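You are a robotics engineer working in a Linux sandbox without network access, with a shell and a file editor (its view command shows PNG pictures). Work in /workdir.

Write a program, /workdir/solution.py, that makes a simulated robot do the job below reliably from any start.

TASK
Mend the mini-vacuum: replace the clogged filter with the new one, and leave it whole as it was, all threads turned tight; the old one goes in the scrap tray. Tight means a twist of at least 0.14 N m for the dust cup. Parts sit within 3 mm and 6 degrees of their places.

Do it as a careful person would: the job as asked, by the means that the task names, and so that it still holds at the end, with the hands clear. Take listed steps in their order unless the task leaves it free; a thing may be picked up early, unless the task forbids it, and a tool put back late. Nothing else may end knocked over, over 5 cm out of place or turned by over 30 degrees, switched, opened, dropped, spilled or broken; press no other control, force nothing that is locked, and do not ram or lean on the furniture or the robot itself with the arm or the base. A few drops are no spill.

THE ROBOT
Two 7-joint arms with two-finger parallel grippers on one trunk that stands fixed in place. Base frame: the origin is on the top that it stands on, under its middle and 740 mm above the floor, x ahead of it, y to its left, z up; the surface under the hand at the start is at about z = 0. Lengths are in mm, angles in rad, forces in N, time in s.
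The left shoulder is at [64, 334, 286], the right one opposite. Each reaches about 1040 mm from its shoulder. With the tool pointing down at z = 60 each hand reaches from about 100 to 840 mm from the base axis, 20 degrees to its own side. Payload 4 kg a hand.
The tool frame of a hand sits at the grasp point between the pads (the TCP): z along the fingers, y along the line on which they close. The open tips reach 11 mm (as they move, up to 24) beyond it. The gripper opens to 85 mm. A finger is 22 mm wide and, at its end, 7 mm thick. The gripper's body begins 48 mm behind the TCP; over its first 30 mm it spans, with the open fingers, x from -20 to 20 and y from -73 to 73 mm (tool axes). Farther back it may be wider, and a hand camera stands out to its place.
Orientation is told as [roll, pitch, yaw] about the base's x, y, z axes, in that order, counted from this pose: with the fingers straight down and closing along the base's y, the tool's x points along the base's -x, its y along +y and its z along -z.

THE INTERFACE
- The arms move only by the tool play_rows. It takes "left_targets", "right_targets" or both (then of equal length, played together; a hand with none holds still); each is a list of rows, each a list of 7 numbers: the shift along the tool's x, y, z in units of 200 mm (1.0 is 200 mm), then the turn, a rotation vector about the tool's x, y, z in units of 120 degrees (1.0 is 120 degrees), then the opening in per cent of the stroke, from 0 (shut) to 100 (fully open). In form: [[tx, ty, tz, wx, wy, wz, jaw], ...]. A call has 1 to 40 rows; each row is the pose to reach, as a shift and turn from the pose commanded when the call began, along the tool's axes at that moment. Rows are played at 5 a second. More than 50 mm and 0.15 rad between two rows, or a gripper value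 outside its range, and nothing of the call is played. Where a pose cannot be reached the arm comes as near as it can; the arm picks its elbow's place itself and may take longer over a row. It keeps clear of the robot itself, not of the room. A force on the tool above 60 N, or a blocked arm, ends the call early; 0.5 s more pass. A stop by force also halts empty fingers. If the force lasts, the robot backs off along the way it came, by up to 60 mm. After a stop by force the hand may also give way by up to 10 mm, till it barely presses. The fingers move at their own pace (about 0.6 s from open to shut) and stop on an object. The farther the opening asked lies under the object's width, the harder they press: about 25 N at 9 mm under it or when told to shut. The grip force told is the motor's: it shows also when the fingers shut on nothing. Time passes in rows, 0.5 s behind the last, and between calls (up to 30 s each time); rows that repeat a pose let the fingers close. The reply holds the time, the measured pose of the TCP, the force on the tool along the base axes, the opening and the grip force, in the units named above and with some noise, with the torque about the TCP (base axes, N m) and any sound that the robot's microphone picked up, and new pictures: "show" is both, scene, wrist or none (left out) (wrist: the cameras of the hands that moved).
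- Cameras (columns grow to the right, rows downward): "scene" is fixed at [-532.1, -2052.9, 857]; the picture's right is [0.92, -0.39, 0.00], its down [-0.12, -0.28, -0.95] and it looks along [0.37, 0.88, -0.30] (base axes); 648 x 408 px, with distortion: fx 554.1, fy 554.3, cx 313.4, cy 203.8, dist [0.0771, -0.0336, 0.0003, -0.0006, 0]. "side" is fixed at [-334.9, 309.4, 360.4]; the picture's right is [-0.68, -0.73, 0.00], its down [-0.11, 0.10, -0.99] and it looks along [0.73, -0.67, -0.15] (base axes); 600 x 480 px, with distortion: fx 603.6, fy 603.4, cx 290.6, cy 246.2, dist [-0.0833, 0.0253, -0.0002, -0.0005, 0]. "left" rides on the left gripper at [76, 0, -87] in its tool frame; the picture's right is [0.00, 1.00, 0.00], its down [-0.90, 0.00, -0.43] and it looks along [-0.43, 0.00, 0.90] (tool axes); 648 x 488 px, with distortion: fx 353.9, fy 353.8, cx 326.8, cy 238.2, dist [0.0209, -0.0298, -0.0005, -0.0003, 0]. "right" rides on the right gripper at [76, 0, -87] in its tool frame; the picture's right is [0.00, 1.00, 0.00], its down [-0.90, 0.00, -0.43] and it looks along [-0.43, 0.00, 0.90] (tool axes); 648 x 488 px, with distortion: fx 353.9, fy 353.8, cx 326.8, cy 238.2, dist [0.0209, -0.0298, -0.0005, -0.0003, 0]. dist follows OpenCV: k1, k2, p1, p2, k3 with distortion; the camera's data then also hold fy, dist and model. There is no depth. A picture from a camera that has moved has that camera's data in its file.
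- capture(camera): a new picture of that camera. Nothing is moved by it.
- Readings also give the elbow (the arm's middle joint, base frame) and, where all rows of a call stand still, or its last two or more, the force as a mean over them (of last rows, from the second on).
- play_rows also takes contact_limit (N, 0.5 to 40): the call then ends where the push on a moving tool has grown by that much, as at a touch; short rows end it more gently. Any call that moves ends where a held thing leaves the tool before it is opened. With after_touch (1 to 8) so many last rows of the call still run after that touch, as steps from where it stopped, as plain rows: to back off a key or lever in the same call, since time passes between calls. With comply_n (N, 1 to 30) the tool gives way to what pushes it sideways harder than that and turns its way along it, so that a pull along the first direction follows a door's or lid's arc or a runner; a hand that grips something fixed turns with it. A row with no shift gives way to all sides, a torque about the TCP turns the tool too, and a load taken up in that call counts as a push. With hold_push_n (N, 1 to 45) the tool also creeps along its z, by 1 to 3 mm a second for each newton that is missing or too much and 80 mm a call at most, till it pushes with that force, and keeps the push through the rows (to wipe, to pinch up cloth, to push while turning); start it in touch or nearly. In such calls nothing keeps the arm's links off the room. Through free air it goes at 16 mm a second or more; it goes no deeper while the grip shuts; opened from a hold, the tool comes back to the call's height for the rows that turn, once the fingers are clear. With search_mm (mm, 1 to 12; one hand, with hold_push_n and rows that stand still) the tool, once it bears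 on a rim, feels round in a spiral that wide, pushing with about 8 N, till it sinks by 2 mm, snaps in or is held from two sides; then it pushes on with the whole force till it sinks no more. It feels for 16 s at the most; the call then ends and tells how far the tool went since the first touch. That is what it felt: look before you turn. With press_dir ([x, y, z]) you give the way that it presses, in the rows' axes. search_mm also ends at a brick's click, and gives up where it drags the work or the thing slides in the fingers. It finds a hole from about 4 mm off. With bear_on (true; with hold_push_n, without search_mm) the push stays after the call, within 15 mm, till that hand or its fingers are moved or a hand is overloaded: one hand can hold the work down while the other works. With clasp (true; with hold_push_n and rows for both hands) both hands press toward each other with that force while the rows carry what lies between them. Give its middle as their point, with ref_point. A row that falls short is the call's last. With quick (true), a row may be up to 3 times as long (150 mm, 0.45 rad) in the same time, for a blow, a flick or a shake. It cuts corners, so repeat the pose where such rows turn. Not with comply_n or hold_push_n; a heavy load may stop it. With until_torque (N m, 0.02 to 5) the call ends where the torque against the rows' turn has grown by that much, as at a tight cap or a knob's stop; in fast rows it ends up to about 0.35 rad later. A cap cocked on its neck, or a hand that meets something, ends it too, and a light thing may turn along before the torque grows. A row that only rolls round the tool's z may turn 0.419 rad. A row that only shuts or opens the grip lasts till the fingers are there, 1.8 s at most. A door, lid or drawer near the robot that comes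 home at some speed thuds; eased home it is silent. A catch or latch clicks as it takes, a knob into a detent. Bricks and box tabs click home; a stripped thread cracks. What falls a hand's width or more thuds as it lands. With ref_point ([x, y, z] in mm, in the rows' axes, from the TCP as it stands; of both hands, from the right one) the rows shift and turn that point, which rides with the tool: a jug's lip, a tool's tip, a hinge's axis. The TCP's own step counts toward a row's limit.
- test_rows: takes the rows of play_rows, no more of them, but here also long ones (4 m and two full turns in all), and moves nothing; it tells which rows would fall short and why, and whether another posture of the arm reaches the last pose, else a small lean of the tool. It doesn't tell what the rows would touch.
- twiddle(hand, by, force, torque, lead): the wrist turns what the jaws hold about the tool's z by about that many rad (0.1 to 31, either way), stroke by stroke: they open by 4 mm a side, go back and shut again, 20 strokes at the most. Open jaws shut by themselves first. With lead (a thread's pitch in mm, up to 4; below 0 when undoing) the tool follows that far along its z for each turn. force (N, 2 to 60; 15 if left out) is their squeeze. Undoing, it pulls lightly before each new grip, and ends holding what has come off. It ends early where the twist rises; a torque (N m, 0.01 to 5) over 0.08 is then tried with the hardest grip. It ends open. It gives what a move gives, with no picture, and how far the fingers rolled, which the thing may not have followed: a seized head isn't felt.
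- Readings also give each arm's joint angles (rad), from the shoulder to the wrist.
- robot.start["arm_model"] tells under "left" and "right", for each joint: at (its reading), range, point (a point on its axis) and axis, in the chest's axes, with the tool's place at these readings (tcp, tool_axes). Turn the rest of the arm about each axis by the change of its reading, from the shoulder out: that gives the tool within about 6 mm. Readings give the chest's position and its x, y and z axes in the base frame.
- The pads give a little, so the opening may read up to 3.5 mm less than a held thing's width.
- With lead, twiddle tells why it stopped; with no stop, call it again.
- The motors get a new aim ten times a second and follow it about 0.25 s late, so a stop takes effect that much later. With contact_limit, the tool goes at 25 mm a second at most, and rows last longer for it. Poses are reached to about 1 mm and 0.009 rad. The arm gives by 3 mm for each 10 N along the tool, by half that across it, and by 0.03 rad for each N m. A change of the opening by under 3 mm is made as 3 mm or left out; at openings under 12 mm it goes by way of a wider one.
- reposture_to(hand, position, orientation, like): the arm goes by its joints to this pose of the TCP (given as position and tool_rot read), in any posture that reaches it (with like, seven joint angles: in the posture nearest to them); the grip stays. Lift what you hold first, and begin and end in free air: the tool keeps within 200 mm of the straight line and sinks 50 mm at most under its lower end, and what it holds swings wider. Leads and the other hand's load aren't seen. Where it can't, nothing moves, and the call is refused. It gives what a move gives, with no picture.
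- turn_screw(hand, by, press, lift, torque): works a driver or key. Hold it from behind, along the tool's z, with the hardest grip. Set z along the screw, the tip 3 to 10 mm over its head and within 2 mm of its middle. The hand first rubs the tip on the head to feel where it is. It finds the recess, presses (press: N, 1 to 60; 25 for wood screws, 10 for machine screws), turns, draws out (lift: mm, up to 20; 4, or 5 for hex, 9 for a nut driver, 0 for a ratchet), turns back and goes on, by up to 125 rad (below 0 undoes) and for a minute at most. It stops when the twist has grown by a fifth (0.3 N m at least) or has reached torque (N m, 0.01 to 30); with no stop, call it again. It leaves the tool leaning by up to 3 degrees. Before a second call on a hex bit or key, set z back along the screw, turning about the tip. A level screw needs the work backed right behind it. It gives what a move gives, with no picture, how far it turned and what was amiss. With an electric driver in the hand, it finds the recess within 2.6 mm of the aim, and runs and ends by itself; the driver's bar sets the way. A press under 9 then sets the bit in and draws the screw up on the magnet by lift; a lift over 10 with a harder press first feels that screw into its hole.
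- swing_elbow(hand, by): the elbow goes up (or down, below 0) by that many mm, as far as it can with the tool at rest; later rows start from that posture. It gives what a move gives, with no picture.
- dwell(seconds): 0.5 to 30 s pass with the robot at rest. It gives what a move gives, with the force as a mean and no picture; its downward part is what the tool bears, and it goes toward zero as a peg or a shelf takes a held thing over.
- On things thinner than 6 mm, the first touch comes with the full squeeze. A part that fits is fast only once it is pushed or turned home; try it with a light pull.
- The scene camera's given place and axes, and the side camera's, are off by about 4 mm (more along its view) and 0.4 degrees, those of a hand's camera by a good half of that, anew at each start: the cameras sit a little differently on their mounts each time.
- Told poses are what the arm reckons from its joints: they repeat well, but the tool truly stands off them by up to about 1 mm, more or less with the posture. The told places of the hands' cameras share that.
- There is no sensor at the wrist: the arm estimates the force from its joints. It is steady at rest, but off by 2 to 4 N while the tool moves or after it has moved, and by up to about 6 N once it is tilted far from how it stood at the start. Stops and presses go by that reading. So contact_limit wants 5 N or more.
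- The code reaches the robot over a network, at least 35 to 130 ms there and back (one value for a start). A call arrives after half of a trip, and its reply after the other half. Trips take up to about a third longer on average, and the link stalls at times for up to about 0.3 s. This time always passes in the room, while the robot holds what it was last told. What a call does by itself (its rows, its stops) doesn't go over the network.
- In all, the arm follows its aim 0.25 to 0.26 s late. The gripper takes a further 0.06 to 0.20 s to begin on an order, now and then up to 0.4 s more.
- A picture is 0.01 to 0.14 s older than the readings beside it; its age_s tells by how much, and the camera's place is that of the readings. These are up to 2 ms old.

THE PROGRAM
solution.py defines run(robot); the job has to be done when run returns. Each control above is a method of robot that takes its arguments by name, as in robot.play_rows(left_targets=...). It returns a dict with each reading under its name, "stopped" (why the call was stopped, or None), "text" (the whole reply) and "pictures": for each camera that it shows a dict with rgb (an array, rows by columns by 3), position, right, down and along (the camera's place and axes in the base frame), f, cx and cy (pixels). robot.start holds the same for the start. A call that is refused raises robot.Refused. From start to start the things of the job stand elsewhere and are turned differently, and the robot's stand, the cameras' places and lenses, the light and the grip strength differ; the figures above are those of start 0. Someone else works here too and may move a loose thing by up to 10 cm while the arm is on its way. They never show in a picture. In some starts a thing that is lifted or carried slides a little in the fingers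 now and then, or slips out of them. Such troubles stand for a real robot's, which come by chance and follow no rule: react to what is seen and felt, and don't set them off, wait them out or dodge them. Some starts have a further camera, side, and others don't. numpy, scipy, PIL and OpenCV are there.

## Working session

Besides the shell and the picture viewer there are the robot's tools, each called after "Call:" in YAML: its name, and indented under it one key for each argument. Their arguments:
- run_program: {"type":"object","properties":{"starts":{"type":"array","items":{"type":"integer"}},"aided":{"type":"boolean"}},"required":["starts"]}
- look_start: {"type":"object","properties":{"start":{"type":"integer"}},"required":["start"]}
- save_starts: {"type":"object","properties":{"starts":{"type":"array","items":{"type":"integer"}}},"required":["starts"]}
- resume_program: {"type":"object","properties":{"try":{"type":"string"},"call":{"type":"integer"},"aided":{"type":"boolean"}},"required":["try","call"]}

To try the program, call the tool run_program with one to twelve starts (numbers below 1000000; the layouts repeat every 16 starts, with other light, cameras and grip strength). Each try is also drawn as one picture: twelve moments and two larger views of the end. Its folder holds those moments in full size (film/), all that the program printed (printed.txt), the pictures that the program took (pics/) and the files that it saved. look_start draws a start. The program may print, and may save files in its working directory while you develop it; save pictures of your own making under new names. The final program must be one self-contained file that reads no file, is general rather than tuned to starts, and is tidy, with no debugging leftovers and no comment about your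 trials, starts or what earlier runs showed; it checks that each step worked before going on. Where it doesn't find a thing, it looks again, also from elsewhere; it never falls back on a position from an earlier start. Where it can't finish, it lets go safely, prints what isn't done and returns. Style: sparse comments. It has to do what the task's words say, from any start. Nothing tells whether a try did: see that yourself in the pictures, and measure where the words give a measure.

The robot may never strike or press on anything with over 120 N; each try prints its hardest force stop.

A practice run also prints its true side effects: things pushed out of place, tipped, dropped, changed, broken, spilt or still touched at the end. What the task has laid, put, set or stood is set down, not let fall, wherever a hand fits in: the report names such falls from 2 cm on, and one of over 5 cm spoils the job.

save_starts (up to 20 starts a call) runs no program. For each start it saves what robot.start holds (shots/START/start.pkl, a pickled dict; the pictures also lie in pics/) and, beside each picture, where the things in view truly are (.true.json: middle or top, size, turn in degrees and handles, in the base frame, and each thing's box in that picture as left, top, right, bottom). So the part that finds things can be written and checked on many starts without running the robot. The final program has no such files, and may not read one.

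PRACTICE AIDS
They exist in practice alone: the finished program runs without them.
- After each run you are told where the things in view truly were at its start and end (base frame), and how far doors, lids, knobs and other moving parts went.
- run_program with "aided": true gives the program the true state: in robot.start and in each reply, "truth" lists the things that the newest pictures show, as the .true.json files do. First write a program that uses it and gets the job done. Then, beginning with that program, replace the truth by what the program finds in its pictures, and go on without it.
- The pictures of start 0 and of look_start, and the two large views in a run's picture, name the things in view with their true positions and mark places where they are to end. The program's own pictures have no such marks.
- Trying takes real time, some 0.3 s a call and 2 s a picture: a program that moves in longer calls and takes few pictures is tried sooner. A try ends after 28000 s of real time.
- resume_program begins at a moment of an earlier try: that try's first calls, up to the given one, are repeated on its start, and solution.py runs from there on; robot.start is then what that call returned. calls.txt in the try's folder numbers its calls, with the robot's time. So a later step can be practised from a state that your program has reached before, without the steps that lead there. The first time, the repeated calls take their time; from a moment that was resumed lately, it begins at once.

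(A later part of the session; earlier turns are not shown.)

View /workdir/runs/055_start608/film.png

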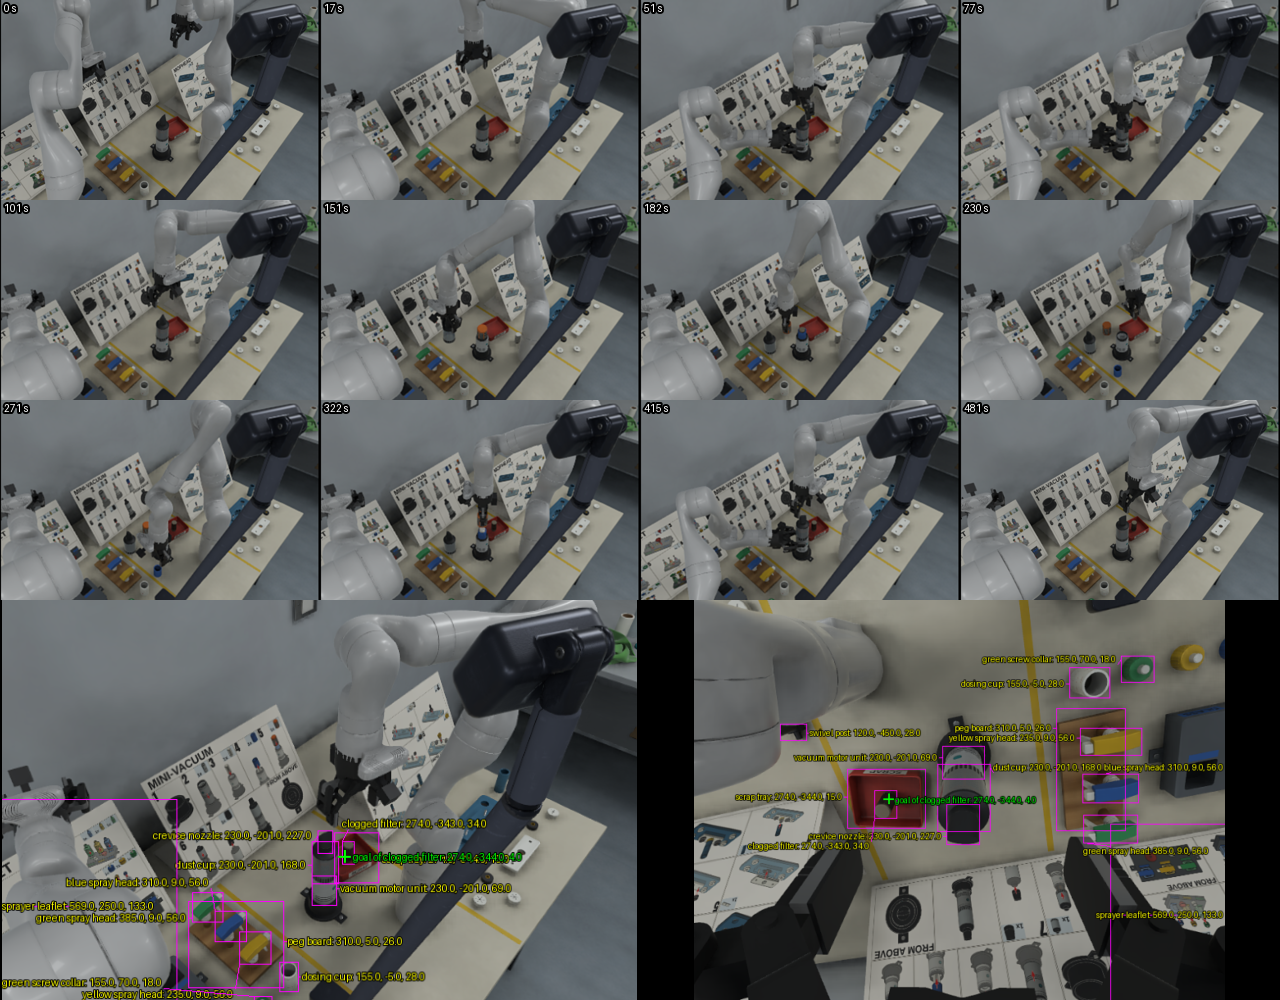

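```bash
cd /workdir; grep -n -A32 -B8 "slipped out" runs/055_start608/log.txt | cut -c1-200 | head -60
```

```text
37-39 t79 R  grip<twist p[230.1 -201.4 207.8] r[0.00 -0.00 1.10] F[1.2 3.1 0.1] o56.1 ff25.9 q7 -2.6
38-40 t86 R  twist<unscrew p[229.8 -200.9 210.8] r[0.00 0.00 -0.23] F[-3.0 0.9 -1.4] o56.1 ff25.1 q7 2.3
39-   twist 590 -> 590
40-41 t87 R  comes_free<unscrew p[229.9 -200.5 226.0] r[0.00 0.00 -0.24] F[0.3 1.2 -1.8] o56.1 ff26.1 q7 2.3
41-42 t89 R  rise<unscrew p[229.5 -200.8 288.9] r[0.00 0.00 -0.24] F[-0.6 1.1 -1.6] o56.1 ff0.0 q7 2.3
42-43 PIC#9 watch_held<unscrew 
43-   held dust cup 0.18 0.38 0.30 0.34 in[12.0 0.2 107.9] slant6.0 hand at[218.0 -197.4 181.0] ax[0.10 -0.03 0.99]
44-45 t91 R  travel<go_above p[229.4 -200.9 293.0] r[0.00 0.00 -0.24] F[0.4 1.7 0.5] o39.3 ff0.1 q7 2.3 stopped in row 1 (right hand): the held thing left the tool
45:Trying again: the dust cup slipped out of the fingers.
46-46 t92 R  grip<recover p[229.4 -200.8 292.9] r[0.00 0.00 -0.24] F[0.4 1.7 0.5] o73.9 ff0.0 q7 2.3
47-47 t93 R  rise<recover p[228.9 -201.2 343.7] r[0.01 -0.00 -0.24] F[0.5 0.3 -1.7] o73.9 ff0.1 q7 2.3
48-48 t94 L  grip<release_motor p[234.5 -195.0 103.6] r[-0.02 1.36 0.86] F[2.5 1.7 1.2] o85.1 ff0.0 q7 -0.3
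49-49 t96 L  release_motor<arrange p[259.9 -164.9 156.9] r[-0.01 1.36 0.86] F[2.6 1.6 -1.9] o85.1 ff0.0 q7 -0.4
50-51 t100 L  travel<release_motor p[528.5 190.5 439.9] r[0.02 1.36 2.81] F[2.9 -1.8 -2.1] o85.1 ff0.0 q7 -0.3
51-53 t102 R  travel<overview p[151.3 -182.8 379.9] r[-0.00 0.00 -0.22] F[0.2 1.6 -0.4] o85.1 ff0.1 q7 2.0
52-54 PIC#10 overview<rounds 
53-56 t105 R  travel<overview p[248.0 -122.5 379.4] r[-0.01 0.00 -1.79] F[-0.9 0.8 0.2] o85.1 ff0.1 q7 0.6
54-57 PIC#11 overview<rounds 
55-59 t108 R  travel<overview p[307.5 -218.5 380.0] r[0.00 0.00 2.92] F[-3.8 1.2 0.1] o85.1 ff0.1 q7 -0.6
56-60 PIC#12 overview<rounds 
57-62 t112 R  travel<overview p[212.0 -278.1 379.8] r[-0.00 -0.00 1.35] F[1.8 1.4 0.5] o85.1 ff0.1 q7 -1.9
58-63 PIC#13 overview<rounds 
59-   search 39015 0.80 273.6 -343.3 0.0 | 0.22 0.97 0.00
60-   locate new filter 0.75 table at[143.0 -363.5 0.0]
61-   search 12913 0.38 478.7 -373.1 0.0 | 0.00 0.00 1.00
62-   search 12913 0.24 280.5 -200.5 131.0 | 0.00 0.00 -1.00
63-   search 100752 0.29 420.1 -444.5 28.0 | 0.85 0.53 0.00
64-   search 30000 0.82 230.5 -199.9 124.0 | -0.00 -0.01 1.00
65-   find dust cup True stand at[230.5 -199.9 124.0]
66-65 t137 R  travel<go_above p[230.5 -199.3 294.2] r[0.00 0.00 -2.51] F[1.6 0.9 0.8] o73.9 ff0.1 q7 0.0
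67-66 PIC#14 approach<grasp 
68-   locate dust cup 0.72 stand at[230.1 -200.1 124.0]
69-67 t140 R  approach<grasp p[229.8 -200.5 250.9] r[0.00 0.00 -2.52] F[1.7 1.7 0.5] o73.9 ff0.0 q7 0.0
70-68 PIC#15 approach<grasp 
71-   locate dust cup 0.64 stand at[230.3 -199.9 124.0]
72-69 t142 R  approach<grasp p[230.5 -200.3 209.3] r[0.00 0.00 -2.52] F[1.7 1.6 0.7] o73.9 ff0.1 q7 0.0
73-70 t144 R  grip<grasp p[230.4 -200.2 209.5] r[0.00 0.00 -2.52] F[1.2 2.5 0.4] o56.1 ff26.1 q7 0.0
74-71 t145 R  comes_free<lift p[230.5 -200.1 223.9] r[0.00 0.00 -2.52] F[0.9 2.3 -1.7] o56.1 ff25.9 q7 0.0
75-72 t146 R  rise<lift p[230.0 -200.2 294.1] r[0.00 0.00 -2.52] F[1.1 -0.9 -0.8] o55.1 ff25.7 q7 0.0
76-73 PIC#16 watch_held<lift 
77-   held dust cup 0.60 0.70 0.45 0.69 in[-4.7 -0.4 84.6] slant-3.7 hand at[226.3 -202.7 209.5] ax[0.05 0.04 1.00]
```

Call:
run_program:
  starts: [611,612,613,614,615,616,617,618,619,620,621,622]

```text
start 611: the program ran to its end; ended at 420 s after 234 calls; force stops 0; side effects: none; picture: runs/056_start611/film.png
truly, at the start (base frame, mm): vacuum motor unit middle [230.0, -200.0, 69.0], turned -90.0 degrees; new filter middle [155.0, -143.0, 30.0], turned 159.0 degrees; dust cup middle [230.0, -200.0, 168.0], turned -90.0 degrees; crevice nozzle middle [230.0, -200.0, 227.0], turned -90.0 degrees; scrap top [279.0, -344.0, 4.0], turned -59.0 degrees; mophead leaflet middle [339.0, -660.0, 133.0], turned -90.0 degrees; light switch rocker middle [685.0, -650.0, 453.0], turned to 7.0 degrees (shut -7.0, open 7.0); green spray head middle [385.0, 9.0, 56.0], turned -90.0 degrees; blue spray head middle [310.0, 9.0, 56.0], turned -90.0 degrees; scrap tray middle [279.0, -344.0, 15.0], turned -59.0 degrees; yellow spray head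 middle [235.0, 9.0, 56.0], turned -90.0 degrees; vacuum leaflet middle [556.0, -226.0, 133.0], turned -92.0 degrees; peg board middle [310.0, 5.0, 26.0], turned -90.0 degrees
truly, at the end (base frame, mm): vacuum motor unit middle [229.0, -200.0, 69.0], turned -91.0 degrees; new filter middle [229.0, -199.0, 140.0], turned 92.0 degrees; dust cup middle [229.0, -200.0, 168.0], turned -92.0 degrees; crevice nozzle middle [229.0, -200.0, 227.0], turned -92.0 degrees; clogged filter middle [281.0, -343.0, 34.0], turned -120.0 degrees; scrap top [279.0, -344.0, 4.0], turned -59.0 degrees; sprayer leaflet middle [569.0, 250.0, 133.0], turned -90.0 degrees; yellow spray head middle [235.0, 9.0, 56.0], turned -90.0 degrees; dosing cup middle [155.0, -5.0, 28.0], turned -90.0 degrees; blue spray head middle [310.0, 9.0, 56.0], turned -90.0 degrees; scrap tray middle [279.0, -344.0, 15.0], turned -59.0 degrees; green spray head middle [385.0, 9.0, 56.0], turned -90.0 degrees; green screw collar middle [155.0, 70.0, 18.0], turned -90.0 degrees; peg board middle [310.0, 5.0, 26.0], turned -90.0 degrees; swivel post middle [120.0, -450.0, 28.0], turned 0.0 degrees
truly, parts that move: light switch rocker turns from -7 (shut) to 7 (open) degrees: 7 at the start, 7 to 7 on the way, 7 at the end
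calls 234 sim 420 real 769 cpu 41  the foam sleeve slipped out of the fingers. | Done:

start 612: the program ran to its end; ended at 431 s after 227 calls; force stops 0; side effects: none; picture: runs/056_start612/film.png
truly, at the start (base frame, mm): vacuum motor unit middle [280.0, -200.0, 69.0], turned -90.0 degrees; new filter middle [184.0, -147.0, 30.0], turned 19.0 degrees; dust cup middle [280.0, -200.0, 168.0], turned -90.0 degrees; crevice nozzle middle [280.0, -200.0, 227.0], turned -90.0 degrees; scrap top [230.0, -332.0, 4.0], turned -114.0 degrees; green spray head middle [435.0, 9.0, 56.0], turned -90.0 degrees; blue spray head middle [360.0, 9.0, 56.0], turned -90.0 degrees; vacuum leaflet middle [585.0, -197.0, 133.0], turned -93.0 degrees; yellow spray head middle [285.0, 9.0, 56.0], turned -90.0 degrees; peg board middle [360.0, 5.0, 26.0], turned -90.0 degrees; mophead leaflet middle [389.0, -660.0, 133.0], turned -90.0 degrees; swivel post middle [170.0, -450.0, 28.0], turned 0.0 degrees; dosing cup middle [205.0, -5.0, 28.0], turned -90.0 degrees; scrap tray middle [230.0, -332.0, 15.0], turned -114.0 degrees; sprayer leaflet middle [619.0, 250.0, 133.0], turned -90.0 degrees
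truly, at the end (base frame, mm): vacuum motor unit middle [280.0, -201.0, 69.0], turned -88.0 degrees; new filter middle [281.0, -201.0, 140.0], turned -45.0 degrees; dust cup middle [280.0, -201.0, 168.0], turned -87.0 degrees; crevice nozzle middle [280.0, -201.0, 227.0], turned -87.0 degrees; clogged filter middle [230.0, -332.0, 34.0], turned -132.0 degrees; scrap top [230.0, -332.0, 4.0], turned -114.0 degrees; yellow spray head middle [285.0, 9.0, 56.0], turned -90.0 degrees; sprayer leaflet middle [619.0, 250.0, 133.0], turned -90.0 degrees; dosing cup middle [205.0, -5.0, 28.0], turned -90.0 degrees; blue spray head middle [360.0, 9.0, 56.0], turned -90.0 degrees; scrap tray middle [230.0, -332.0, 15.0], turned -114.0 degrees; green spray head middle [435.0, 9.0, 56.0], turned -90.0 degrees; green screw collar middle [205.0, 70.0, 18.0], turned -90.0 degrees; peg board middle [360.0, 5.0, 26.0], turned -90.0 degrees
calls 227 sim 431 real 794 cpu 32  Done:

start 613: the program ran to its end; ended at 438 s after 233 calls; force stops 0; side effects: none; picture: runs/056_start613/film.png
truly, at the start (base frame, mm): vacuum motor unit middle [280.0, -200.0, 69.0], turned -90.0 degrees; new filter middle [165.0, -236.0, 30.0], turned -57.0 degrees; dust cup middle [280.0, -200.0, 168.0], turned -90.0 degrees; crevice nozzle middle [280.0, -200.0, 227.0], turned -90.0 degrees; scrap top [377.0, -364.0, 4.0], turned -87.0 degrees; green spray head middle [435.0, 9.0, 56.0], turned -90.0 degrees; blue spray head middle [360.0, 9.0, 56.0], turned -90.0 degrees; yellow spray head middle [285.0, 9.0, 56.0], turned -90.0 degrees; peg board middle [360.0, 5.0, 26.0], turned -90.0 degrees; vacuum leaflet middle [599.0, -290.0, 133.0], turned -90.0 degrees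; mophead leaflet middle [389.0, -660.0, 133.0], turned -90.0 degrees; swivel post middle [170.0, -450.0, 28.0], turned 0.0 degrees; scrap tray middle [377.0, -364.0, 15.0], turned -87.0 degrees; dosing cup middle [205.0, -5.0, 28.0], turned -90.0 degrees; sprayer leaflet middle [619.0, 250.0, 133.0], turned -90.0 degrees
truly, at the end (base frame, mm): vacuum motor unit middle [279.0, -200.0, 69.0], turned -87.0 degrees; new filter middle [279.0, -200.0, 140.0], turned -119.0 degrees; dust cup middle [279.0, -200.0, 168.0], turned -88.0 degrees; crevice nozzle middle [279.0, -200.0, 227.0], turned -88.0 degrees; clogged filter middle [377.0, -364.0, 34.0], turned -84.0 degrees; scrap top [377.0, -364.0, 4.0], turned -87.0 degrees; sprayer leaflet middle [619.0, 250.0, 133.0], turned -90.0 degrees; yellow spray head middle [285.0, 9.0, 56.0], turned -90.0 degrees; dosing cup middle [205.0, -5.0, 28.0], turned -90.0 degrees; blue spray head middle [360.0, 9.0, 56.0], turned -90.0 degrees; green spray head middle [435.0, 9.0, 56.0], turned -90.0 degrees; green screw collar middle [205.0, 70.0, 18.0], turned -90.0 degrees; peg board middle [360.0, 5.0, 26.0], turned -90.0 degrees
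calls 233 sim 438 real 848 cpu 33  Done:

start 614: the program ran to its end; ended at 437 s after 235 calls; force stops 0; side effects: none; picture: runs/056_start614/film.png
truly, at the start (base frame, mm): vacuum motor unit middle [330.0, -200.0, 69.0], turned -90.0 degrees; new filter middle [188.0, -392.0, 30.0], turned 53.0 degrees; dust cup middle [330.0, -200.0, 168.0], turned -90.0 degrees; crevice nozzle middle [330.0, -200.0, 227.0], turned -90.0 degrees; scrap top [330.0, -357.0, 4.0], turned -95.0 degrees; green spray head middle [485.0, 9.0, 56.0], turned -90.0 degrees; blue spray head middle [410.0, 9.0, 56.0], turned -90.0 degrees; yellow spray head middle [335.0, 9.0, 56.0], turned -90.0 degrees; peg board middle [410.0, 5.0, 26.0], turned -90.0 degrees; vacuum leaflet middle [650.0, -215.0, 133.0], turned -86.0 degrees; scrap tray middle [330.0, -357.0, 15.0], turned -95.0 degrees; swivel post middle [220.0, -450.0, 28.0], turned 0.0 degrees; mophead leaflet middle [439.0, -660.0, 133.0], turned -90.0 degrees; dosing cup middle [255.0, -5.0, 28.0], turned -90.0 degrees
truly, at the end (base frame, mm): vacuum motor unit middle [331.0, -201.0, 69.0], turned -91.0 degrees; new filter middle [330.0, -201.0, 140.0], turned 165.0 degrees; dust cup middle [331.0, -201.0, 168.0], turned -86.0 degrees; crevice nozzle middle [331.0, -201.0, 227.0], turned -86.0 degrees; clogged filter middle [331.0, -357.0, 34.0], turned -144.0 degrees; scrap top [330.0, -358.0, 4.0], turned -95.0 degrees; yellow spray head middle [335.0, 9.0, 56.0], turned -90.0 degrees; sprayer leaflet middle [669.0, 250.0, 133.0], turned -90.0 degrees; dosing cup middle [255.0, -5.0, 28.0], turned -90.0 degrees; blue spray head middle [410.0, 9.0, 56.0], turned -90.0 degrees; green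 spray head middle [485.0, 9.0, 56.0], turned -90.0 degrees; scrap tray middle [330.0, -358.0, 15.0], turned -95.0 degrees; green screw collar middle [255.0, 70.0, 18.0], turned -90.0 degrees; peg board middle [410.0, 5.0, 26.0], turned -90.0 degrees
calls 235 sim 437 real 774 cpu 49  the dust cup slipped out of the fingers. | Done:

start 615: the program ran to its end; ended at 468 s after 243 calls; force stops 0; side effects: none; picture: runs/056_start615/film.png
truly, at the start (base frame, mm): vacuum motor unit middle [280.0, -300.0, 69.0], turned -90.0 degrees; new filter middle [140.0, -341.0, 30.0], turned -48.0 degrees; dust cup middle [280.0, -300.0, 168.0], turned -90.0 degrees; crevice nozzle middle [280.0, -300.0, 227.0], turned -90.0 degrees; scrap top [269.0, -428.0, 4.0], turned 15.0 degrees; green spray head middle [435.0, -91.0, 56.0], turned -90.0 degrees; blue spray head middle [360.0, -91.0, 56.0], turned -90.0 degrees; yellow spray head middle [285.0, -91.0, 56.0], turned -90.0 degrees; peg board middle [360.0, -95.0, 26.0], turned -90.0 degrees; sprayer leaflet middle [619.0, 150.0, 133.0], turned -90.0 degrees; vacuum leaflet middle [610.0, -313.0, 133.0], turned -90.0 degrees; scrap tray middle [269.0, -428.0, 15.0], turned 15.0 degrees; dosing cup middle [205.0, -105.0, 28.0], turned -90.0 degrees; green screw collar middle [205.0, -30.0, 18.0], turned -90.0 degrees
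truly, at the end (base frame, mm): vacuum motor unit middle [280.0, -299.0, 69.0], turned -92.0 degrees; new filter middle [281.0, -299.0, 140.0], turned -24.0 degrees; dust cup middle [280.0, -299.0, 168.0], turned -88.0 degrees; crevice nozzle middle [280.0, -299.0, 227.0], turned -88.0 degrees; clogged filter middle [271.0, -428.0, 34.0], turned -153.0 degrees; scrap top [269.0, -428.0, 4.0], turned 15.0 degrees; yellow spray head middle [285.0, -91.0, 56.0], turned -90.0 degrees; sprayer leaflet middle [619.0, 150.0, 133.0], turned -90.0 degrees; blue spray head middle [360.0, -91.0, 56.0], turned -90.0 degrees; dosing cup middle [205.0, -105.0, 28.0], turned -90.0 degrees; green spray head middle [435.0, -91.0, 56.0], turned -90.0 degrees; scrap tray middle [269.0, -428.0, 15.0], turned 15.0 degrees; green screw collar middle [205.0, -30.0, 18.0], turned -90.0 degrees; peg board middle [360.0, -95.0, 26.0], turned -90.0 degrees; yellow bottle middle [450.0, 360.0, 61.0], turned -90.0 degrees
calls 243 sim 468 real 816 cpu 34  something is in the way of the mesh shroud. | something is in the way of the mesh shroud. | Done:

start 616: the program ran to its end; ended at 467 s after 248 calls; force stops 0; side effects: none; picture: runs/056_start616/film.png
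truly, at the start (base frame, mm): vacuum motor unit middle [230.0, -200.0, 69.0], turned -90.0 degrees; new filter middle [335.0, -217.0, 30.0], turned 131.0 degrees; dust cup middle [230.0, -200.0, 168.0], turned -90.0 degrees; crevice nozzle middle [230.0, -200.0, 227.0], turned -90.0 degrees; scrap top [249.0, -347.0, 4.0], turned -158.0 degrees; green spray head middle [385.0, 9.0, 56.0], turned -90.0 degrees; mophead leaflet middle [339.0, -660.0, 133.0], turned -90.0 degrees; blue spray head middle [310.0, 9.0, 56.0], turned -90.0 degrees; vacuum leaflet middle [561.0, -213.0, 133.0], turned -90.0 degrees; yellow spray head middle [235.0, 9.0, 56.0], turned -90.0 degrees; scrap tray middle [249.0, -347.0, 15.0], turned -158.0 degrees; peg board middle [310.0, 5.0, 26.0], turned -90.0 degrees; sprayer leaflet middle [569.0, 250.0, 133.0], turned -90.0 degrees
truly, at the end (base frame, mm): vacuum motor unit middle [231.0, -201.0, 69.0], turned -90.0 degrees; new filter middle [230.0, -201.0, 140.0], turned 156.0 degrees; dust cup middle [231.0, -201.0, 168.0], turned -88.0 degrees; crevice nozzle middle [231.0, -201.0, 227.0], turned -88.0 degrees; clogged filter middle [249.0, -347.0, 34.0], turned -102.0 degrees; scrap top [249.0, -347.0, 4.0], turned -158.0 degrees; sprayer leaflet middle [569.0, 250.0, 133.0], turned -90.0 degrees; yellow spray head middle [235.0, 9.0, 56.0], turned -90.0 degrees; dosing cup middle [155.0, -5.0, 28.0], turned -90.0 degrees; blue spray head middle [310.0, 9.0, 56.0], turned -90.0 degrees; scrap tray middle [249.0, -347.0, 15.0], turned -158.0 degrees; green spray head middle [385.0, 9.0, 56.0], turned -90.0 degrees; green screw collar middle [155.0, 70.0, 18.0], turned -90.0 degrees; peg board middle [310.0, 5.0, 26.0],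 turned -90.0 degrees
calls 248 sim 466 real 807 cpu 50  the mesh shroud is not where it was. | Done:

start 617: the program ran to its end; ended at 555 s after 278 calls; force stops 0; side effects: none; picture: runs/056_start617/film.png
truly, at the start (base frame, mm): vacuum motor unit middle [230.0, -200.0, 69.0], turned -90.0 degrees; new filter middle [309.0, -181.0, 30.0], turned -3.0 degrees; dust cup middle [230.0, -200.0, 168.0], turned -90.0 degrees; crevice nozzle middle [230.0, -200.0, 227.0], turned -90.0 degrees; scrap top [278.0, -350.0, 4.0], turned -124.0 degrees; light switch rocker middle [685.0, -650.0, 453.0], turned to 7.0 degrees (shut -7.0, open 7.0); mophead leaflet middle [339.0, -660.0, 133.0], turned -90.0 degrees; green spray head middle [385.0, 9.0, 56.0], turned -90.0 degrees; blue spray head middle [310.0, 9.0, 56.0], turned -90.0 degrees; vacuum leaflet middle [546.0, -221.0, 133.0], turned -91.0 degrees; yellow spray head middle [235.0, 9.0, 56.0], turned -90.0 degrees; scrap tray middle [278.0, -350.0, 15.0], turned -124.0 degrees; peg board middle [310.0, 5.0, 26.0], turned -90.0 degrees
truly, at the end (base frame, mm): vacuum motor unit middle [229.0, -200.0, 69.0], turned -90.0 degrees; new filter middle [228.0, -199.0, 140.0], turned -2.0 degrees; dust cup middle [229.0, -200.0, 168.0], turned -91.0 degrees; crevice nozzle middle [229.0, -200.0, 227.0], turned -91.0 degrees; clogged filter middle [279.0, -349.0, 34.0], turned -140.0 degrees; scrap top [278.0, -350.0, 4.0], turned -124.0 degrees; sprayer leaflet middle [569.0, 250.0, 133.0], turned -90.0 degrees; yellow spray head middle [235.0, 9.0, 56.0], turned -90.0 degrees; dosing cup middle [155.0, -5.0, 28.0], turned -90.0 degrees; blue spray head middle [310.0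, 9.0, 56.0], turned -90.0 degrees; scrap tray middle [278.0, -350.0, 15.0], turned -124.0 degrees; green spray head middle [385.0, 9.0, 56.0], turned -90.0 degrees; green screw collar middle [155.0, 70.0, 18.0], turned -90.0 degrees; peg board middle [310.0, 5.0, 26.0], turned -90.0 degrees; swivel post middle [120.0, -450.0, 28.0], turned 0.0 degrees
truly, parts that move: light switch rocker turns from -7 (shut) to 7 (open) degrees: 7 at the start, 7 to 7 on the way, 7 at the end
calls 278 sim 555 real 1050 cpu 57  there is no clear way for the right hand. | the mesh shroud slipped out of the fingers. | Done:

start 618: the program ran to its end; ended at 447 s after 232 calls; force stops 0; side effects: none; picture: runs/056_start618/film.png
truly, at the start (base frame, mm): vacuum motor unit middle [330.0, -300.0, 69.0], turned -90.0 degrees; new filter middle [331.0, -404.0, 30.0], turned 163.0 degrees; dust cup middle [330.0, -300.0, 168.0], turned -90.0 degrees; crevice nozzle middle [330.0, -300.0, 227.0], turned -90.0 degrees; scrap top [183.0, -433.0, 4.0], turned -106.0 degrees; vacuum leaflet middle [649.0, -313.0, 133.0], turned -96.0 degrees; blue spray head middle [410.0, -91.0, 56.0], turned -90.0 degrees; yellow spray head middle [335.0, -91.0, 56.0], turned -90.0 degrees; swivel post middle [220.0, -550.0, 28.0], turned 0.0 degrees; mophead leaflet middle [439.0, -760.0, 133.0], turned -90.0 degrees; green spray head middle [485.0, -91.0, 56.0], turned -90.0 degrees; scrap tray middle [183.0, -433.0, 15.0], turned -106.0 degrees; peg board middle [410.0, -95.0, 26.0], turned -90.0 degrees; dosing cup middle [255.0, -105.0, 28.0], turned -90.0 degrees; green screw collar middle [255.0, -30.0, 18.0], turned -90.0 degrees
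truly, at the end (base frame, mm): vacuum motor unit middle [330.0, -299.0, 69.0], turned -89.0 degrees; new filter middle [329.0, -299.0, 140.0], turned -140.0 degrees; dust cup middle [330.0, -299.0, 168.0], turned -88.0 degrees; crevice nozzle middle [330.0, -299.0, 227.0], turned -88.0 degrees; clogged filter middle [185.0, -434.0, 34.0], turned -133.0 degrees; scrap top [183.0, -433.0, 4.0], turned -106.0 degrees; yellow spray head middle [335.0, -91.0, 56.0], turned -90.0 degrees; blue spray head middle [410.0, -91.0, 56.0], turned -90.0 degrees; sprayer leaflet middle [669.0, 150.0, 133.0], turned -90.0 degrees; dosing cup middle [255.0, -105.0, 28.0], turned -90.0 degrees; green spray head middle [485.0, -91.0, 56.0], turned -90.0 degrees; green screw collar middle [255.0, -30.0, 18.0], turned -90.0 degrees; peg board middle [410.0, -95.0, 26.0], turned -90.0 degrees; yellow bottle middle [500.0, 360.0, 61.0], turned -90.0 degrees; scrap tray middle [183.0, -433.0, 15.0], turned -106.0 degrees; green bottle middle [420.0, 360.0, 61.0], turned -90.0 degrees
calls 232 sim 447 real 856 cpu 35  Done:

start 619: the program ran to its end; ended at 411 s after 228 calls; force stops 0; side effects: none; picture: runs/056_start619/film.png
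truly, at the start (base frame, mm): vacuum motor unit middle [330.0, -250.0, 69.0], turned -90.0 degrees; new filter middle [172.0, -246.0, 30.0], turned 139.0 degrees; dust cup middle [330.0, -250.0, 168.0], turned -90.0 degrees; crevice nozzle middle [330.0, -250.0, 227.0], turned -90.0 degrees; scrap top [283.0, -381.0, 4.0], turned -100.0 degrees; mophead leaflet middle [439.0, -710.0, 133.0], turned -90.0 degrees; swivel post middle [220.0, -500.0, 28.0], turned 0.0 degrees; scrap tray middle [283.0, -381.0, 15.0], turned -100.0 degrees; yellow spray head middle [335.0, -41.0, 56.0], turned -90.0 degrees; blue spray head middle [410.0, -41.0, 56.0], turned -90.0 degrees; cloth gripper middle [140.0, -500.0, 8.0], turned -90.0 degrees; green spray head middle [485.0, -41.0, 56.0], turned -90.0 degrees; mop frame middle [190.0, -695.0, 24.0], turned -90.0 degrees; black thumb nut middle [85.0, -575.0, 6.0], turned -90.0 degrees; dosing cup middle [255.0, -55.0, 28.0], turned -90.0 degrees; cloth gripper middle [65.0, -500.0, 8.0], turned -90.0 degrees
truly, at the end (base frame, mm): vacuum motor unit middle [330.0, -249.0, 69.0], turned -91.0 degrees; new filter middle [329.0, -249.0, 140.0], turned 132.0 degrees; dust cup middle [330.0, -249.0, 168.0], turned -92.0 degrees; crevice nozzle middle [330.0, -249.0, 227.0], turned -92.0 degrees; clogged filter middle [283.0, -379.0, 34.0], turned -120.0 degrees; scrap top [283.0, -381.0, 4.0], turned -100.0 degrees; yellow spray head middle [335.0, -41.0, 56.0], turned -90.0 degrees; sprayer leaflet middle [669.0, 200.0, 133.0], turned -90.0 degrees; blue spray head middle [410.0, -41.0, 56.0], turned -90.0 degrees; dosing cup middle [255.0, -55.0, 28.0], turned -90.0 degrees; scrap tray middle [283.0, -381.0, 15.0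], turned -100.0 degrees; green spray head middle [485.0, -41.0, 56.0], turned -90.0 degrees; green screw collar middle [255.0, 20.0, 18.0], turned -90.0 degrees; peg board middle [410.0, -45.0, 26.0], turned -90.0 degrees; yellow bottle middle [500.0, 410.0, 61.0], turned -90.0 degrees
calls 228 sim 411 real 771 cpu 33  Done:

start 620: the program ran to its end; ended at 415 s after 228 calls; force stops 0; side effects: none; picture: runs/056_start620/film.png
truly, at the start (base frame, mm): vacuum motor unit middle [330.0, -200.0, 69.0], turned -90.0 degrees; new filter middle [189.0, -360.0, 30.0], turned -156.0 degrees; dust cup middle [330.0, -200.0, 168.0], turned -90.0 degrees; crevice nozzle middle [330.0, -200.0, 227.0], turned -90.0 degrees; scrap top [299.0, -335.0, 4.0], turned -98.0 degrees; mophead leaflet middle [439.0, -660.0, 133.0], turned -90.0 degrees; blue spray head middle [410.0, 9.0, 56.0], turned -90.0 degrees; yellow spray head middle [335.0, 9.0, 56.0], turned -90.0 degrees; scrap tray middle [299.0, -335.0, 15.0], turned -98.0 degrees; swivel post middle [220.0, -450.0, 28.0], turned 0.0 degrees; green spray head middle [485.0, 9.0, 56.0], turned -90.0 degrees; dosing cup middle [255.0, -5.0, 28.0], turned -90.0 degrees; peg board middle [410.0, 5.0, 26.0], turned -90.0 degrees; cloth gripper middle [140.0, -450.0, 8.0], turned -90.0 degrees; vacuum leaflet middle [654.0, -199.0, 133.0], turned -87.0 degrees
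truly, at the end (base frame, mm): vacuum motor unit middle [331.0, -200.0, 69.0], turned -93.0 degrees; new filter middle [331.0, -200.0, 140.0], turned -123.0 degrees; dust cup middle [331.0, -200.0, 168.0], turned -92.0 degrees; crevice nozzle middle [331.0, -200.0, 227.0], turned -92.0 degrees; clogged filter middle [315.0, -335.0, 34.0], turned -121.0 degrees; scrap top [299.0, -335.0, 4.0], turned -98.0 degrees; yellow spray head middle [335.0, 9.0, 56.0], turned -90.0 degrees; sprayer leaflet middle [669.0, 250.0, 133.0], turned -90.0 degrees; blue spray head middle [410.0, 9.0, 56.0], turned -90.0 degrees; dosing cup middle [255.0, -5.0, 28.0], turned -90.0 degrees; scrap tray middle [299.0, -335.0, 15.0], turned -98.0 degrees; green spray head middle [485.0, 9.0, 56.0], turned -90.0 degrees; green screw collar middle [255.0, 70.0, 18.0], turned -90.0 degrees; peg board middle [410.0, 5.0, 26.0], turned -90.0 degrees
calls 228 sim 415 real 801 cpu 32  Done:

start 621: the program ran to its end; ended at 444 s after 234 calls; force stops 0; side effects: none; picture: runs/056_start621/film.png
truly, at the start (base frame, mm): vacuum motor unit middle [280.0, -250.0, 69.0], turned -90.0 degrees; new filter middle [340.0, -195.0, 30.0], turned -22.0 degrees; dust cup middle [280.0, -250.0, 168.0], turned -90.0 degrees; crevice nozzle middle [280.0, -250.0, 227.0], turned -90.0 degrees; scrap top [411.0, -343.0, 4.0], turned -88.0 degrees; green spray head middle [435.0, -41.0, 56.0], turned -90.0 degrees; blue spray head middle [360.0, -41.0, 56.0], turned -90.0 degrees; yellow spray head middle [285.0, -41.0, 56.0], turned -90.0 degrees; peg board middle [360.0, -45.0, 26.0], turned -90.0 degrees; vacuum leaflet middle [597.0, -267.0, 133.0], turned -89.0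 degrees; dosing cup middle [205.0, -55.0, 28.0], turned -90.0 degrees; scrap tray middle [411.0, -343.0, 15.0], turned -88.0 degrees; green screw collar middle [205.0, 20.0, 18.0], turned -90.0 degrees; sprayer leaflet middle [619.0, 200.0, 133.0], turned -90.0 degrees; swivel post middle [170.0, -500.0, 28.0], turned 0.0 degrees; mophead leaflet middle [389.0, -710.0, 133.0], turned -90.0 degrees
truly, at the end (base frame, mm): vacuum motor unit middle [279.0, -250.0, 69.0], turned -92.0 degrees; new filter middle [280.0, -250.0, 140.0], turned -12.0 degrees; dust cup middle [279.0, -250.0, 168.0], turned -92.0 degrees; crevice nozzle middle [279.0, -250.0, 227.0], turned -92.0 degrees; clogged filter middle [414.0, -341.0, 34.0], turned -132.0 degrees; scrap top [412.0, -343.0, 4.0], turned -88.0 degrees; yellow spray head middle [285.0, -41.0, 56.0], turned -90.0 degrees; sprayer leaflet middle [619.0, 200.0, 133.0], turned -90.0 degrees; blue spray head middle [360.0, -41.0, 56.0], turned -90.0 degrees; dosing cup middle [205.0, -55.0, 28.0], turned -90.0 degrees; green spray head middle [435.0, -41.0, 56.0], turned -90.0 degrees; green screw collar middle [205.0, 20.0, 18.0], turned -90.0 degrees; peg board middle [360.0, -45.0, 26.0], turned -90.0 degrees; scrap tray middle [412.0, -343.0, 15.0], turned -88.0 degrees
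calls 234 sim 444 real 812 cpu 33  Done:

start 622: the program ran to its end; ended at 530 s after 289 calls; force stops 0; side effects: none; picture: runs/056_start622/film.png
truly, at the start (base frame, mm): vacuum motor unit middle [230.0, -200.0, 69.0], turned -90.0 degrees; new filter middle [102.0, -176.0, 30.0], turned -139.0 degrees; dust cup middle [230.0, -200.0, 168.0], turned -90.0 degrees; crevice nozzle middle [230.0, -200.0, 227.0], turned -90.0 degrees; scrap top [254.0, -326.0, 4.0], turned 166.0 degrees; green spray head middle [385.0, 9.0, 56.0], turned -90.0 degrees; blue spray head middle [310.0, 9.0, 56.0], turned -90.0 degrees; vacuum leaflet middle [558.0, -307.0, 133.0], turned -93.0 degrees; yellow spray head middle [235.0, 9.0, 56.0], turned -90.0 degrees; peg board middle [310.0, 5.0, 26.0], turned -90.0 degrees; sprayer leaflet middle [569.0, 250.0, 133.0], turned -90.0 degrees; dosing cup middle [155.0, -5.0, 28.0], turned -90.0 degrees; mophead leaflet middle [339.0, -660.0, 133.0], turned -90.0 degrees; scrap tray middle [254.0, -326.0, 15.0], turned 166.0 degrees; green screw collar middle [155.0, 70.0, 18.0], turned -90.0 degrees
truly, at the end (base frame, mm): vacuum motor unit middle [229.0, -201.0, 69.0], turned -90.0 degrees; dust cup middle [229.0, -201.0, 168.0], turned -50.0 degrees; crevice nozzle middle [229.0, -201.0, 227.0], turned -50.0 degrees; clogged filter middle [254.0, -327.0, 34.0], turned -78.0 degrees; scrap top [254.0, -329.0, 4.0], turned 166.0 degrees; sprayer leaflet middle [569.0, 250.0, 133.0], turned -90.0 degrees; yellow spray head middle [235.0, 9.0, 56.0], turned -90.0 degrees; dosing cup middle [155.0, -5.0, 28.0], turned -90.0 degrees; blue spray head middle [310.0, 9.0, 56.0], turned -90.0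 degrees; scrap tray middle [254.0, -329.0, 15.0], turned 166.0 degrees; green spray head middle [385.0, 9.0, 56.0], turned -90.0 degrees; green screw collar middle [155.0, 70.0, 18.0], turned -90.0 degrees; peg board middle [310.0, 5.0, 26.0], turned -90.0 degrees
calls 289 sim 530 real 982 cpu 64  something is in the way of the dust cup. | the dust cup is not where it was. | Done:
```

```bash
cd /workdir; grep -n -A6 -B9 "^Trying again" runs/056_start622/log.txt | cut -c1-190 | head -50; echo; grep -n "insert\|locate new\|locate foam\|locate mesh\|twist\|twiddle" runs/056_start622/log.txt | cut -c1-170 | tail -24
```

```text
44-46 PIC#9 watch_held<unscrew 
45-   held dust cup 0.37 0.60 0.51 0.55 in[-7.6 0.3 96.2] slant-3.7 hand at[236.5 -201.8 191.8] ax[-0.06 0.02 1.00]
46-48 t105 R  travel<go_above p[366.3 -340.5 181.6] r[0.00 0.06 -2.51] F[1.6 -0.1 0.2] o55.2 ff31.3 q7 0.8
47-49 PIC#10 watch_held<put 
48-   held dust cup 0.63 0.63 0.63 0.62 in[-7.9 0.4 96.5] slant-3.9 hand at[365.2 -342.1 84.8]
49-50 t107 R  lower<put p[366.4 -340.7 154.7] r[-0.00 0.06 -2.51] F[0.8 -0.5 1.1] o47.7 ff23.3 q7 0.8 stopped in row 6 (right hand): the held thing left the tool
50-51 t109 R  lower<put p[366.2 -340.6 108.0] r[0.00 0.07 -2.51] F[1.6 -0.9 0.3] o47.7 ff23.2 q7 0.8
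51-52 t110 R  lower<put p[366.3 -340.6 106.4] r[0.00 0.07 -2.51] F[0.1 -1.0 2.2] o47.7 ff22.7 q7 0.8 stopped in row 4 (right hand): TOUCH
52-   lower False off -0.0 0.1 9.6
53:Trying again: something is in the way of the dust cup.
54-53 t112 R  rise<recover p[366.3 -340.9 180.9] r[0.00 0.07 -2.51] F[1.6 -0.1 -0.8] o47.7 ff23.4 q7 0.8
55-55 t118 R  travel<go_above p[367.4 -230.3 180.8] r[0.00 0.07 2.51] F[0.6 -0.9 1.1] o47.7 ff23.6 q7 -1.0
56-56 PIC#11 watch_held<put 
57-   held dust cup 0.31 0.34 0.33 0.52 in[-40.8 0.7 107.7] slant-22.7 hand at[339.9 -211.7 70.5] ax[0.26 -0.19 0.95]
58-57 t122 R  lower<put p[363.3 -226.6 126.8] r[-0.00 0.40 2.51] F[1.7 -1.3 0.7] o47.7 ff23.5 q7 -1.9
59-58 t124 R  lower<put p[363.1 -226.8 107.3] r[-0.00 0.40 2.51] F[1.2 -0.4 0.2] o47.7 ff23.6 q7 -2.0
60-   lower True off 0.3 0.1 -7.8
61-59 t125 R  grip<let_go p[363.1 -226.8 107.4] r[-0.00 0.40 2.51] F[1.3 -0.4 0.9] o74.8 ff0.1 q7 -2.0
62-60 t127 R  rise<let_go p[362.4 -227.2 182.3] r[-0.00 0.40 2.51] F[1.2 -0.6 -0.4] o74.8 ff0.1 q7 -1.8
63-61 PIC#12 put<set_aside 
64-   locate dust cup 0.15 None at[365.5 -229.8 0.0]
65:Trying again: the dust cup is not where it was.
66-62 t128 R  grip<recover p[362.4 -227.0 182.2] r[-0.00 0.40 2.51] F[1.2 -0.5 -0.3] o74.8 ff0.1 q7 -1.8
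67-63 t129 L  grip<release_motor p[234.3 -194.8 103.7] r[-0.01 1.36 0.86] F[-0.7 2.2 0.3] o85.3 ff0.0 q7 -0.3
68-64 t131 L  release_motor<arrange p[259.3 -164.9 157.1] r[-0.01 1.36 0.86] F[-1.0 0.6 -0.4] o85.3 ff0.0 q7 -0.4
69-66 t138 L  travel<release_motor p[529.3 189.7 440.4] r[0.02 1.37 2.81] F[-1.4 -2.1 1.1] o85.3 ff0.1 q7 -0.3
70-68 t141 R  travel<overview p[257.2 -288.3 380.7] r[-0.00 0.00 1.16] F[2.7 0.0 -0.4] o85.3 ff0.1 q7 -2.3
71-69 PIC#13 overview<rounds 

191:   locate new filter 0.71 stand at[230.2 -199.8 110.0]
202:   insert foam sleeve True off 0.1 0.8 0.0
206:   locate foam sleeve 0.79 stand at[230.7 -198.1 118.0]
209:   locate mesh shroud 0.86 table at[309.7 -103.7 0.0]
212:   locate mesh shroud 0.79 table at[309.8 -103.4 0.0]
222:   locate foam sleeve 0.85 stand at[230.5 -198.8 118.0]
224:190 t333 R  insert<fit_on p[230.9 -198.3 245.7] r[-0.00 0.00 -2.51] F[-0.7 -1.7 1.6] o42.4 ff30.1 q7 -0.0
225:191 t334 R  insert<fit_on p[230.7 -198.2 226.9] r[-0.00 0.00 -2.51] F[0.6 -0.1 1.7] o42.4 ff30.4 q7 -0.0
226:192 t337 R  insert<fit_on p[230.9 -197.9 203.9] r[-0.00 0.00 -2.51] F[1.0 -0.1 2.5] o42.4 ff30.7 q7 -0.0 stopped in row 10 (right hand): TOUCH
227:193 t344 R  insert<fit_on p[228.4 -198.1 160.5] r[0.01 -0.01 -2.51] F[1.5 -1.1 3.1] o42.4 ff30.7 q7 -0.0 the right tool went since the first touch: [-2.6, -0.6, -10.8
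228:   insert mesh shroud True off -2.1 0.5 -0.4
232:   locate mesh shroud 1.00 stand at[228.3 -198.8 118.0]
294:   locate mesh shroud 0.81 stand at[228.2 -198.5 118.0]
296:249 t442 R  insert<fit_on p[228.5 -199.2 294.6] r[-0.00 0.01 -0.52] F[1.1 -0.6 1.1] o56.1 ff30.3 q7 2.0
297:250 t444 R  insert<fit_on p[228.4 -198.2 269.5] r[-0.00 0.01 -0.52] F[0.8 0.0 2.5] o56.1 ff31.1 q7 2.0
298:251 t449 R  insert<fit_on p[228.6 -198.7 208.8] r[-0.00 0.01 -0.52] F[0.4 -0.8 4.3] o56.1 ff30.4 q7 2.0 stopped in row 23 (right hand): TOUCH
299:   insert dust cup True off 0.5 -0.4 -0.9
315:266 t479 R  twist<screw_on p[229.0 -200.7 205.8] r[0.00 0.00 1.09] F[0.6 0.0 5.4] o55.6 ff30.6 q7 -2.6
316:267 t480 R  grip<twist p[229.0 -200.8 205.8] r[0.00 0.00 1.09] F[0.7 -0.9 1.5] o68.5 ff0.0 q7 -2.6
317:268 t487 R  twist<screw_on p[228.9 -199.8 204.7] r[0.00 0.00 -0.84] F[0.6 0.2 2.3] o68.5 ff0.1 q7 1.7
318:269 t488 R  grip<twist p[228.7 -199.9 205.0] r[0.00 0.00 -0.84] F[0.8 0.7 2.9] o55.6 ff31.0 q7 1.7
319:270 t494 R  twist<screw_on p[229.5 -200.9 202.8] r[0.00 0.00 2.09] F[0.4 -0.6 2.6] o55.6 ff30.5 q7 -1.6
320:   twist -495 -> -495
322:271 t507 R twiddle screw_on<close_up p[229.4 -200.6 202.3] r[0.00 0.00 2.33] F[0.1 -1.2 1.8] o68.9 ff0.0 q7 -1.4 fingers rolled: 0.541 strokes: 2 stopped: the twist a
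```

```bash
cd /workdir && grep -n -A2 -B7 "^Trying again" runs/056_start615/log.txt | cut -c1-190 | head -24; echo ======; grep -n -A4 -B8 "^Trying again" runs/056_start617/log.txt | cut -c1-210 | head -34
```

```text
69-68 PIC#14 watch_held<lift 
70-   held mesh shroud 0.84 0.84 in[-0.8 0.4 42.6] slant0.4 hand at[280.3 -300.8 203.0] ax[-0.01 -0.00 1.00]
71-70 t151 R  travel<go_above p[417.2 -244.9 126.8] r[0.00 -0.01 -2.52] F[-0.4 1.1 -0.5] o42.4 ff28.6 q7 0.1
72-71 PIC#15 watch_held<put 
73-   held mesh shroud 0.56 0.56 0.45 0.45 in[-1.1 0.4 42.6] slant0.1 hand at[416.2 -246.2 84.3] ax[0.01 0.01 1.00]
74-72 t155 R  lower<put p[417.2 -244.7 77.7] r[-0.00 -0.00 -2.52] F[-1.7 0.5 0.6] o42.0 ff27.1 q7 0.1 stopped in row 13 (right hand): TOUCH
75-   lower False off 0.4 0.1 35.1
76:Trying again: something is in the way of the mesh shroud.
77-73 t157 R  rise<recover p[416.6 -245.0 127.8] r[-0.00 -0.00 -2.52] F[-0.5 1.4 0.2] o42.0 ff27.0 q7 0.2
78-75 t160 R  travel<go_above p[416.5 -328.9 127.0] r[-0.00 -0.01 -2.20] F[-1.5 0.1 -1.0] o42.0 ff27.1 q7 0.7
79-76 PIC#16 watch_held<put 
80-   held mesh shroud 0.10 0.25 0.08 0.41 in[-17.0 0.1 55.3] slant-24.4 hand at[406.2 -343.1 71.8] ax[0.25 0.34 0.91]
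81-77 t164 R  lower<put p[411.8 -335.4 80.9] r[0.01 0.36 -2.19] F[-1.2 1.5 -0.9] o42.0 ff27.1 q7 1.1 stopped in row 12 (right hand): TOUCH
82-   lower False off 0.1 0.3 23.5
83:Trying again: something is in the way of the mesh shroud.
84-78 t165 R  rise<recover p[412.3 -335.0 127.5] r[-0.00 0.36 -2.20] F[-0.6 0.9 -1.5] o42.0 ff27.2 q7 1.1
85-80 t169 R  travel<go_above p[378.3 -209.9 142.7] r[-0.00 0.42 -0.94] F[-0.3 2.0 -0.8] o42.0 ff27.6 q7 1.7
======
214-182 t339 R  trim<insert p[230.2 -198.0 224.9] r[0.00 0.05 2.09] F[-1.3 -1.0 -0.8] o42.0 ff42.0 q7 -1.7
215-183 t342 R  insert<fit_on p[230.8 -197.6 194.5] r[0.00 0.05 2.09] F[-0.7 -1.3 -0.5] o42.0 ff42.2 q7 -1.8 stopped in row 13 (right hand): TOUCH
216-184 t355 R  insert<fit_on p[227.7 -197.5 184.8] r[0.02 0.05 2.09] F[-0.6 -1.6 -0.8] o42.0 ff41.9 q7 -1.8 the right tool went since the first touch: [-3.4, -0.2, -3.4] stopped in row 2 (right hand): it sank 
217-185 t366 R  insert<fit_on p[231.2 -197.0 166.3] r[0.01 0.06 2.08] F[0.7 -2.4 1.7] o42.0 ff42.0 q7 -1.9 the right tool went since the first touch: [4.6, 0.6, -18.7] stopped in row 2 (right hand): it sank and
218-   insert mesh shroud False off 2.1 -1.0 7.3
219-186 t368 R  rise<fit_on p[231.1 -197.8 244.4] r[0.00 0.06 2.08] F[0.7 -1.5 -0.7] o42.0 ff41.8 q7 -1.7
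220-187 PIC#44 watch_held<fit_on 
221-   held mesh shroud 0.40 0.64 0.41 0.74 in[1.3 -0.1 34.3] slant-15.4 hand at[232.8 -200.5 210.2] ax[0.10 -0.19 0.98]
222:Trying again: there is no clear way for the right hand.
223-189 t372 R  travel<go_above p[331.9 -137.2 232.4] r[-0.00 0.23 -2.85] F[-0.6 -1.5 0.2] o5.6 ff2.3 q7 -0.5 heard: thud stopped in row 12 (right hand): the held thing left the tool
224:Trying again: the mesh shroud slipped out of the fingers.
225-190 t373 R  grip<recover p[332.0 -137.4 232.3] r[-0.01 0.23 -2.85] F[-0.2 -2.0 0.6] o60.9 ff0.0 q7 -0.5
226-191 t375 R  rise<recover p[332.0 -137.3 282.8] r[-0.01 0.23 -2.85] F[0.8 -0.7 -1.3] o61.2 ff0.1 q7 -0.4
227-193 t379 R  travel<overview p[261.3 -245.8 379.8] r[0.00 -0.00 1.33] F[-1.6 -1.6 -0.8] o84.8 ff0.1 q7 -2.1
228-194 PIC#45 overview<rounds 
```

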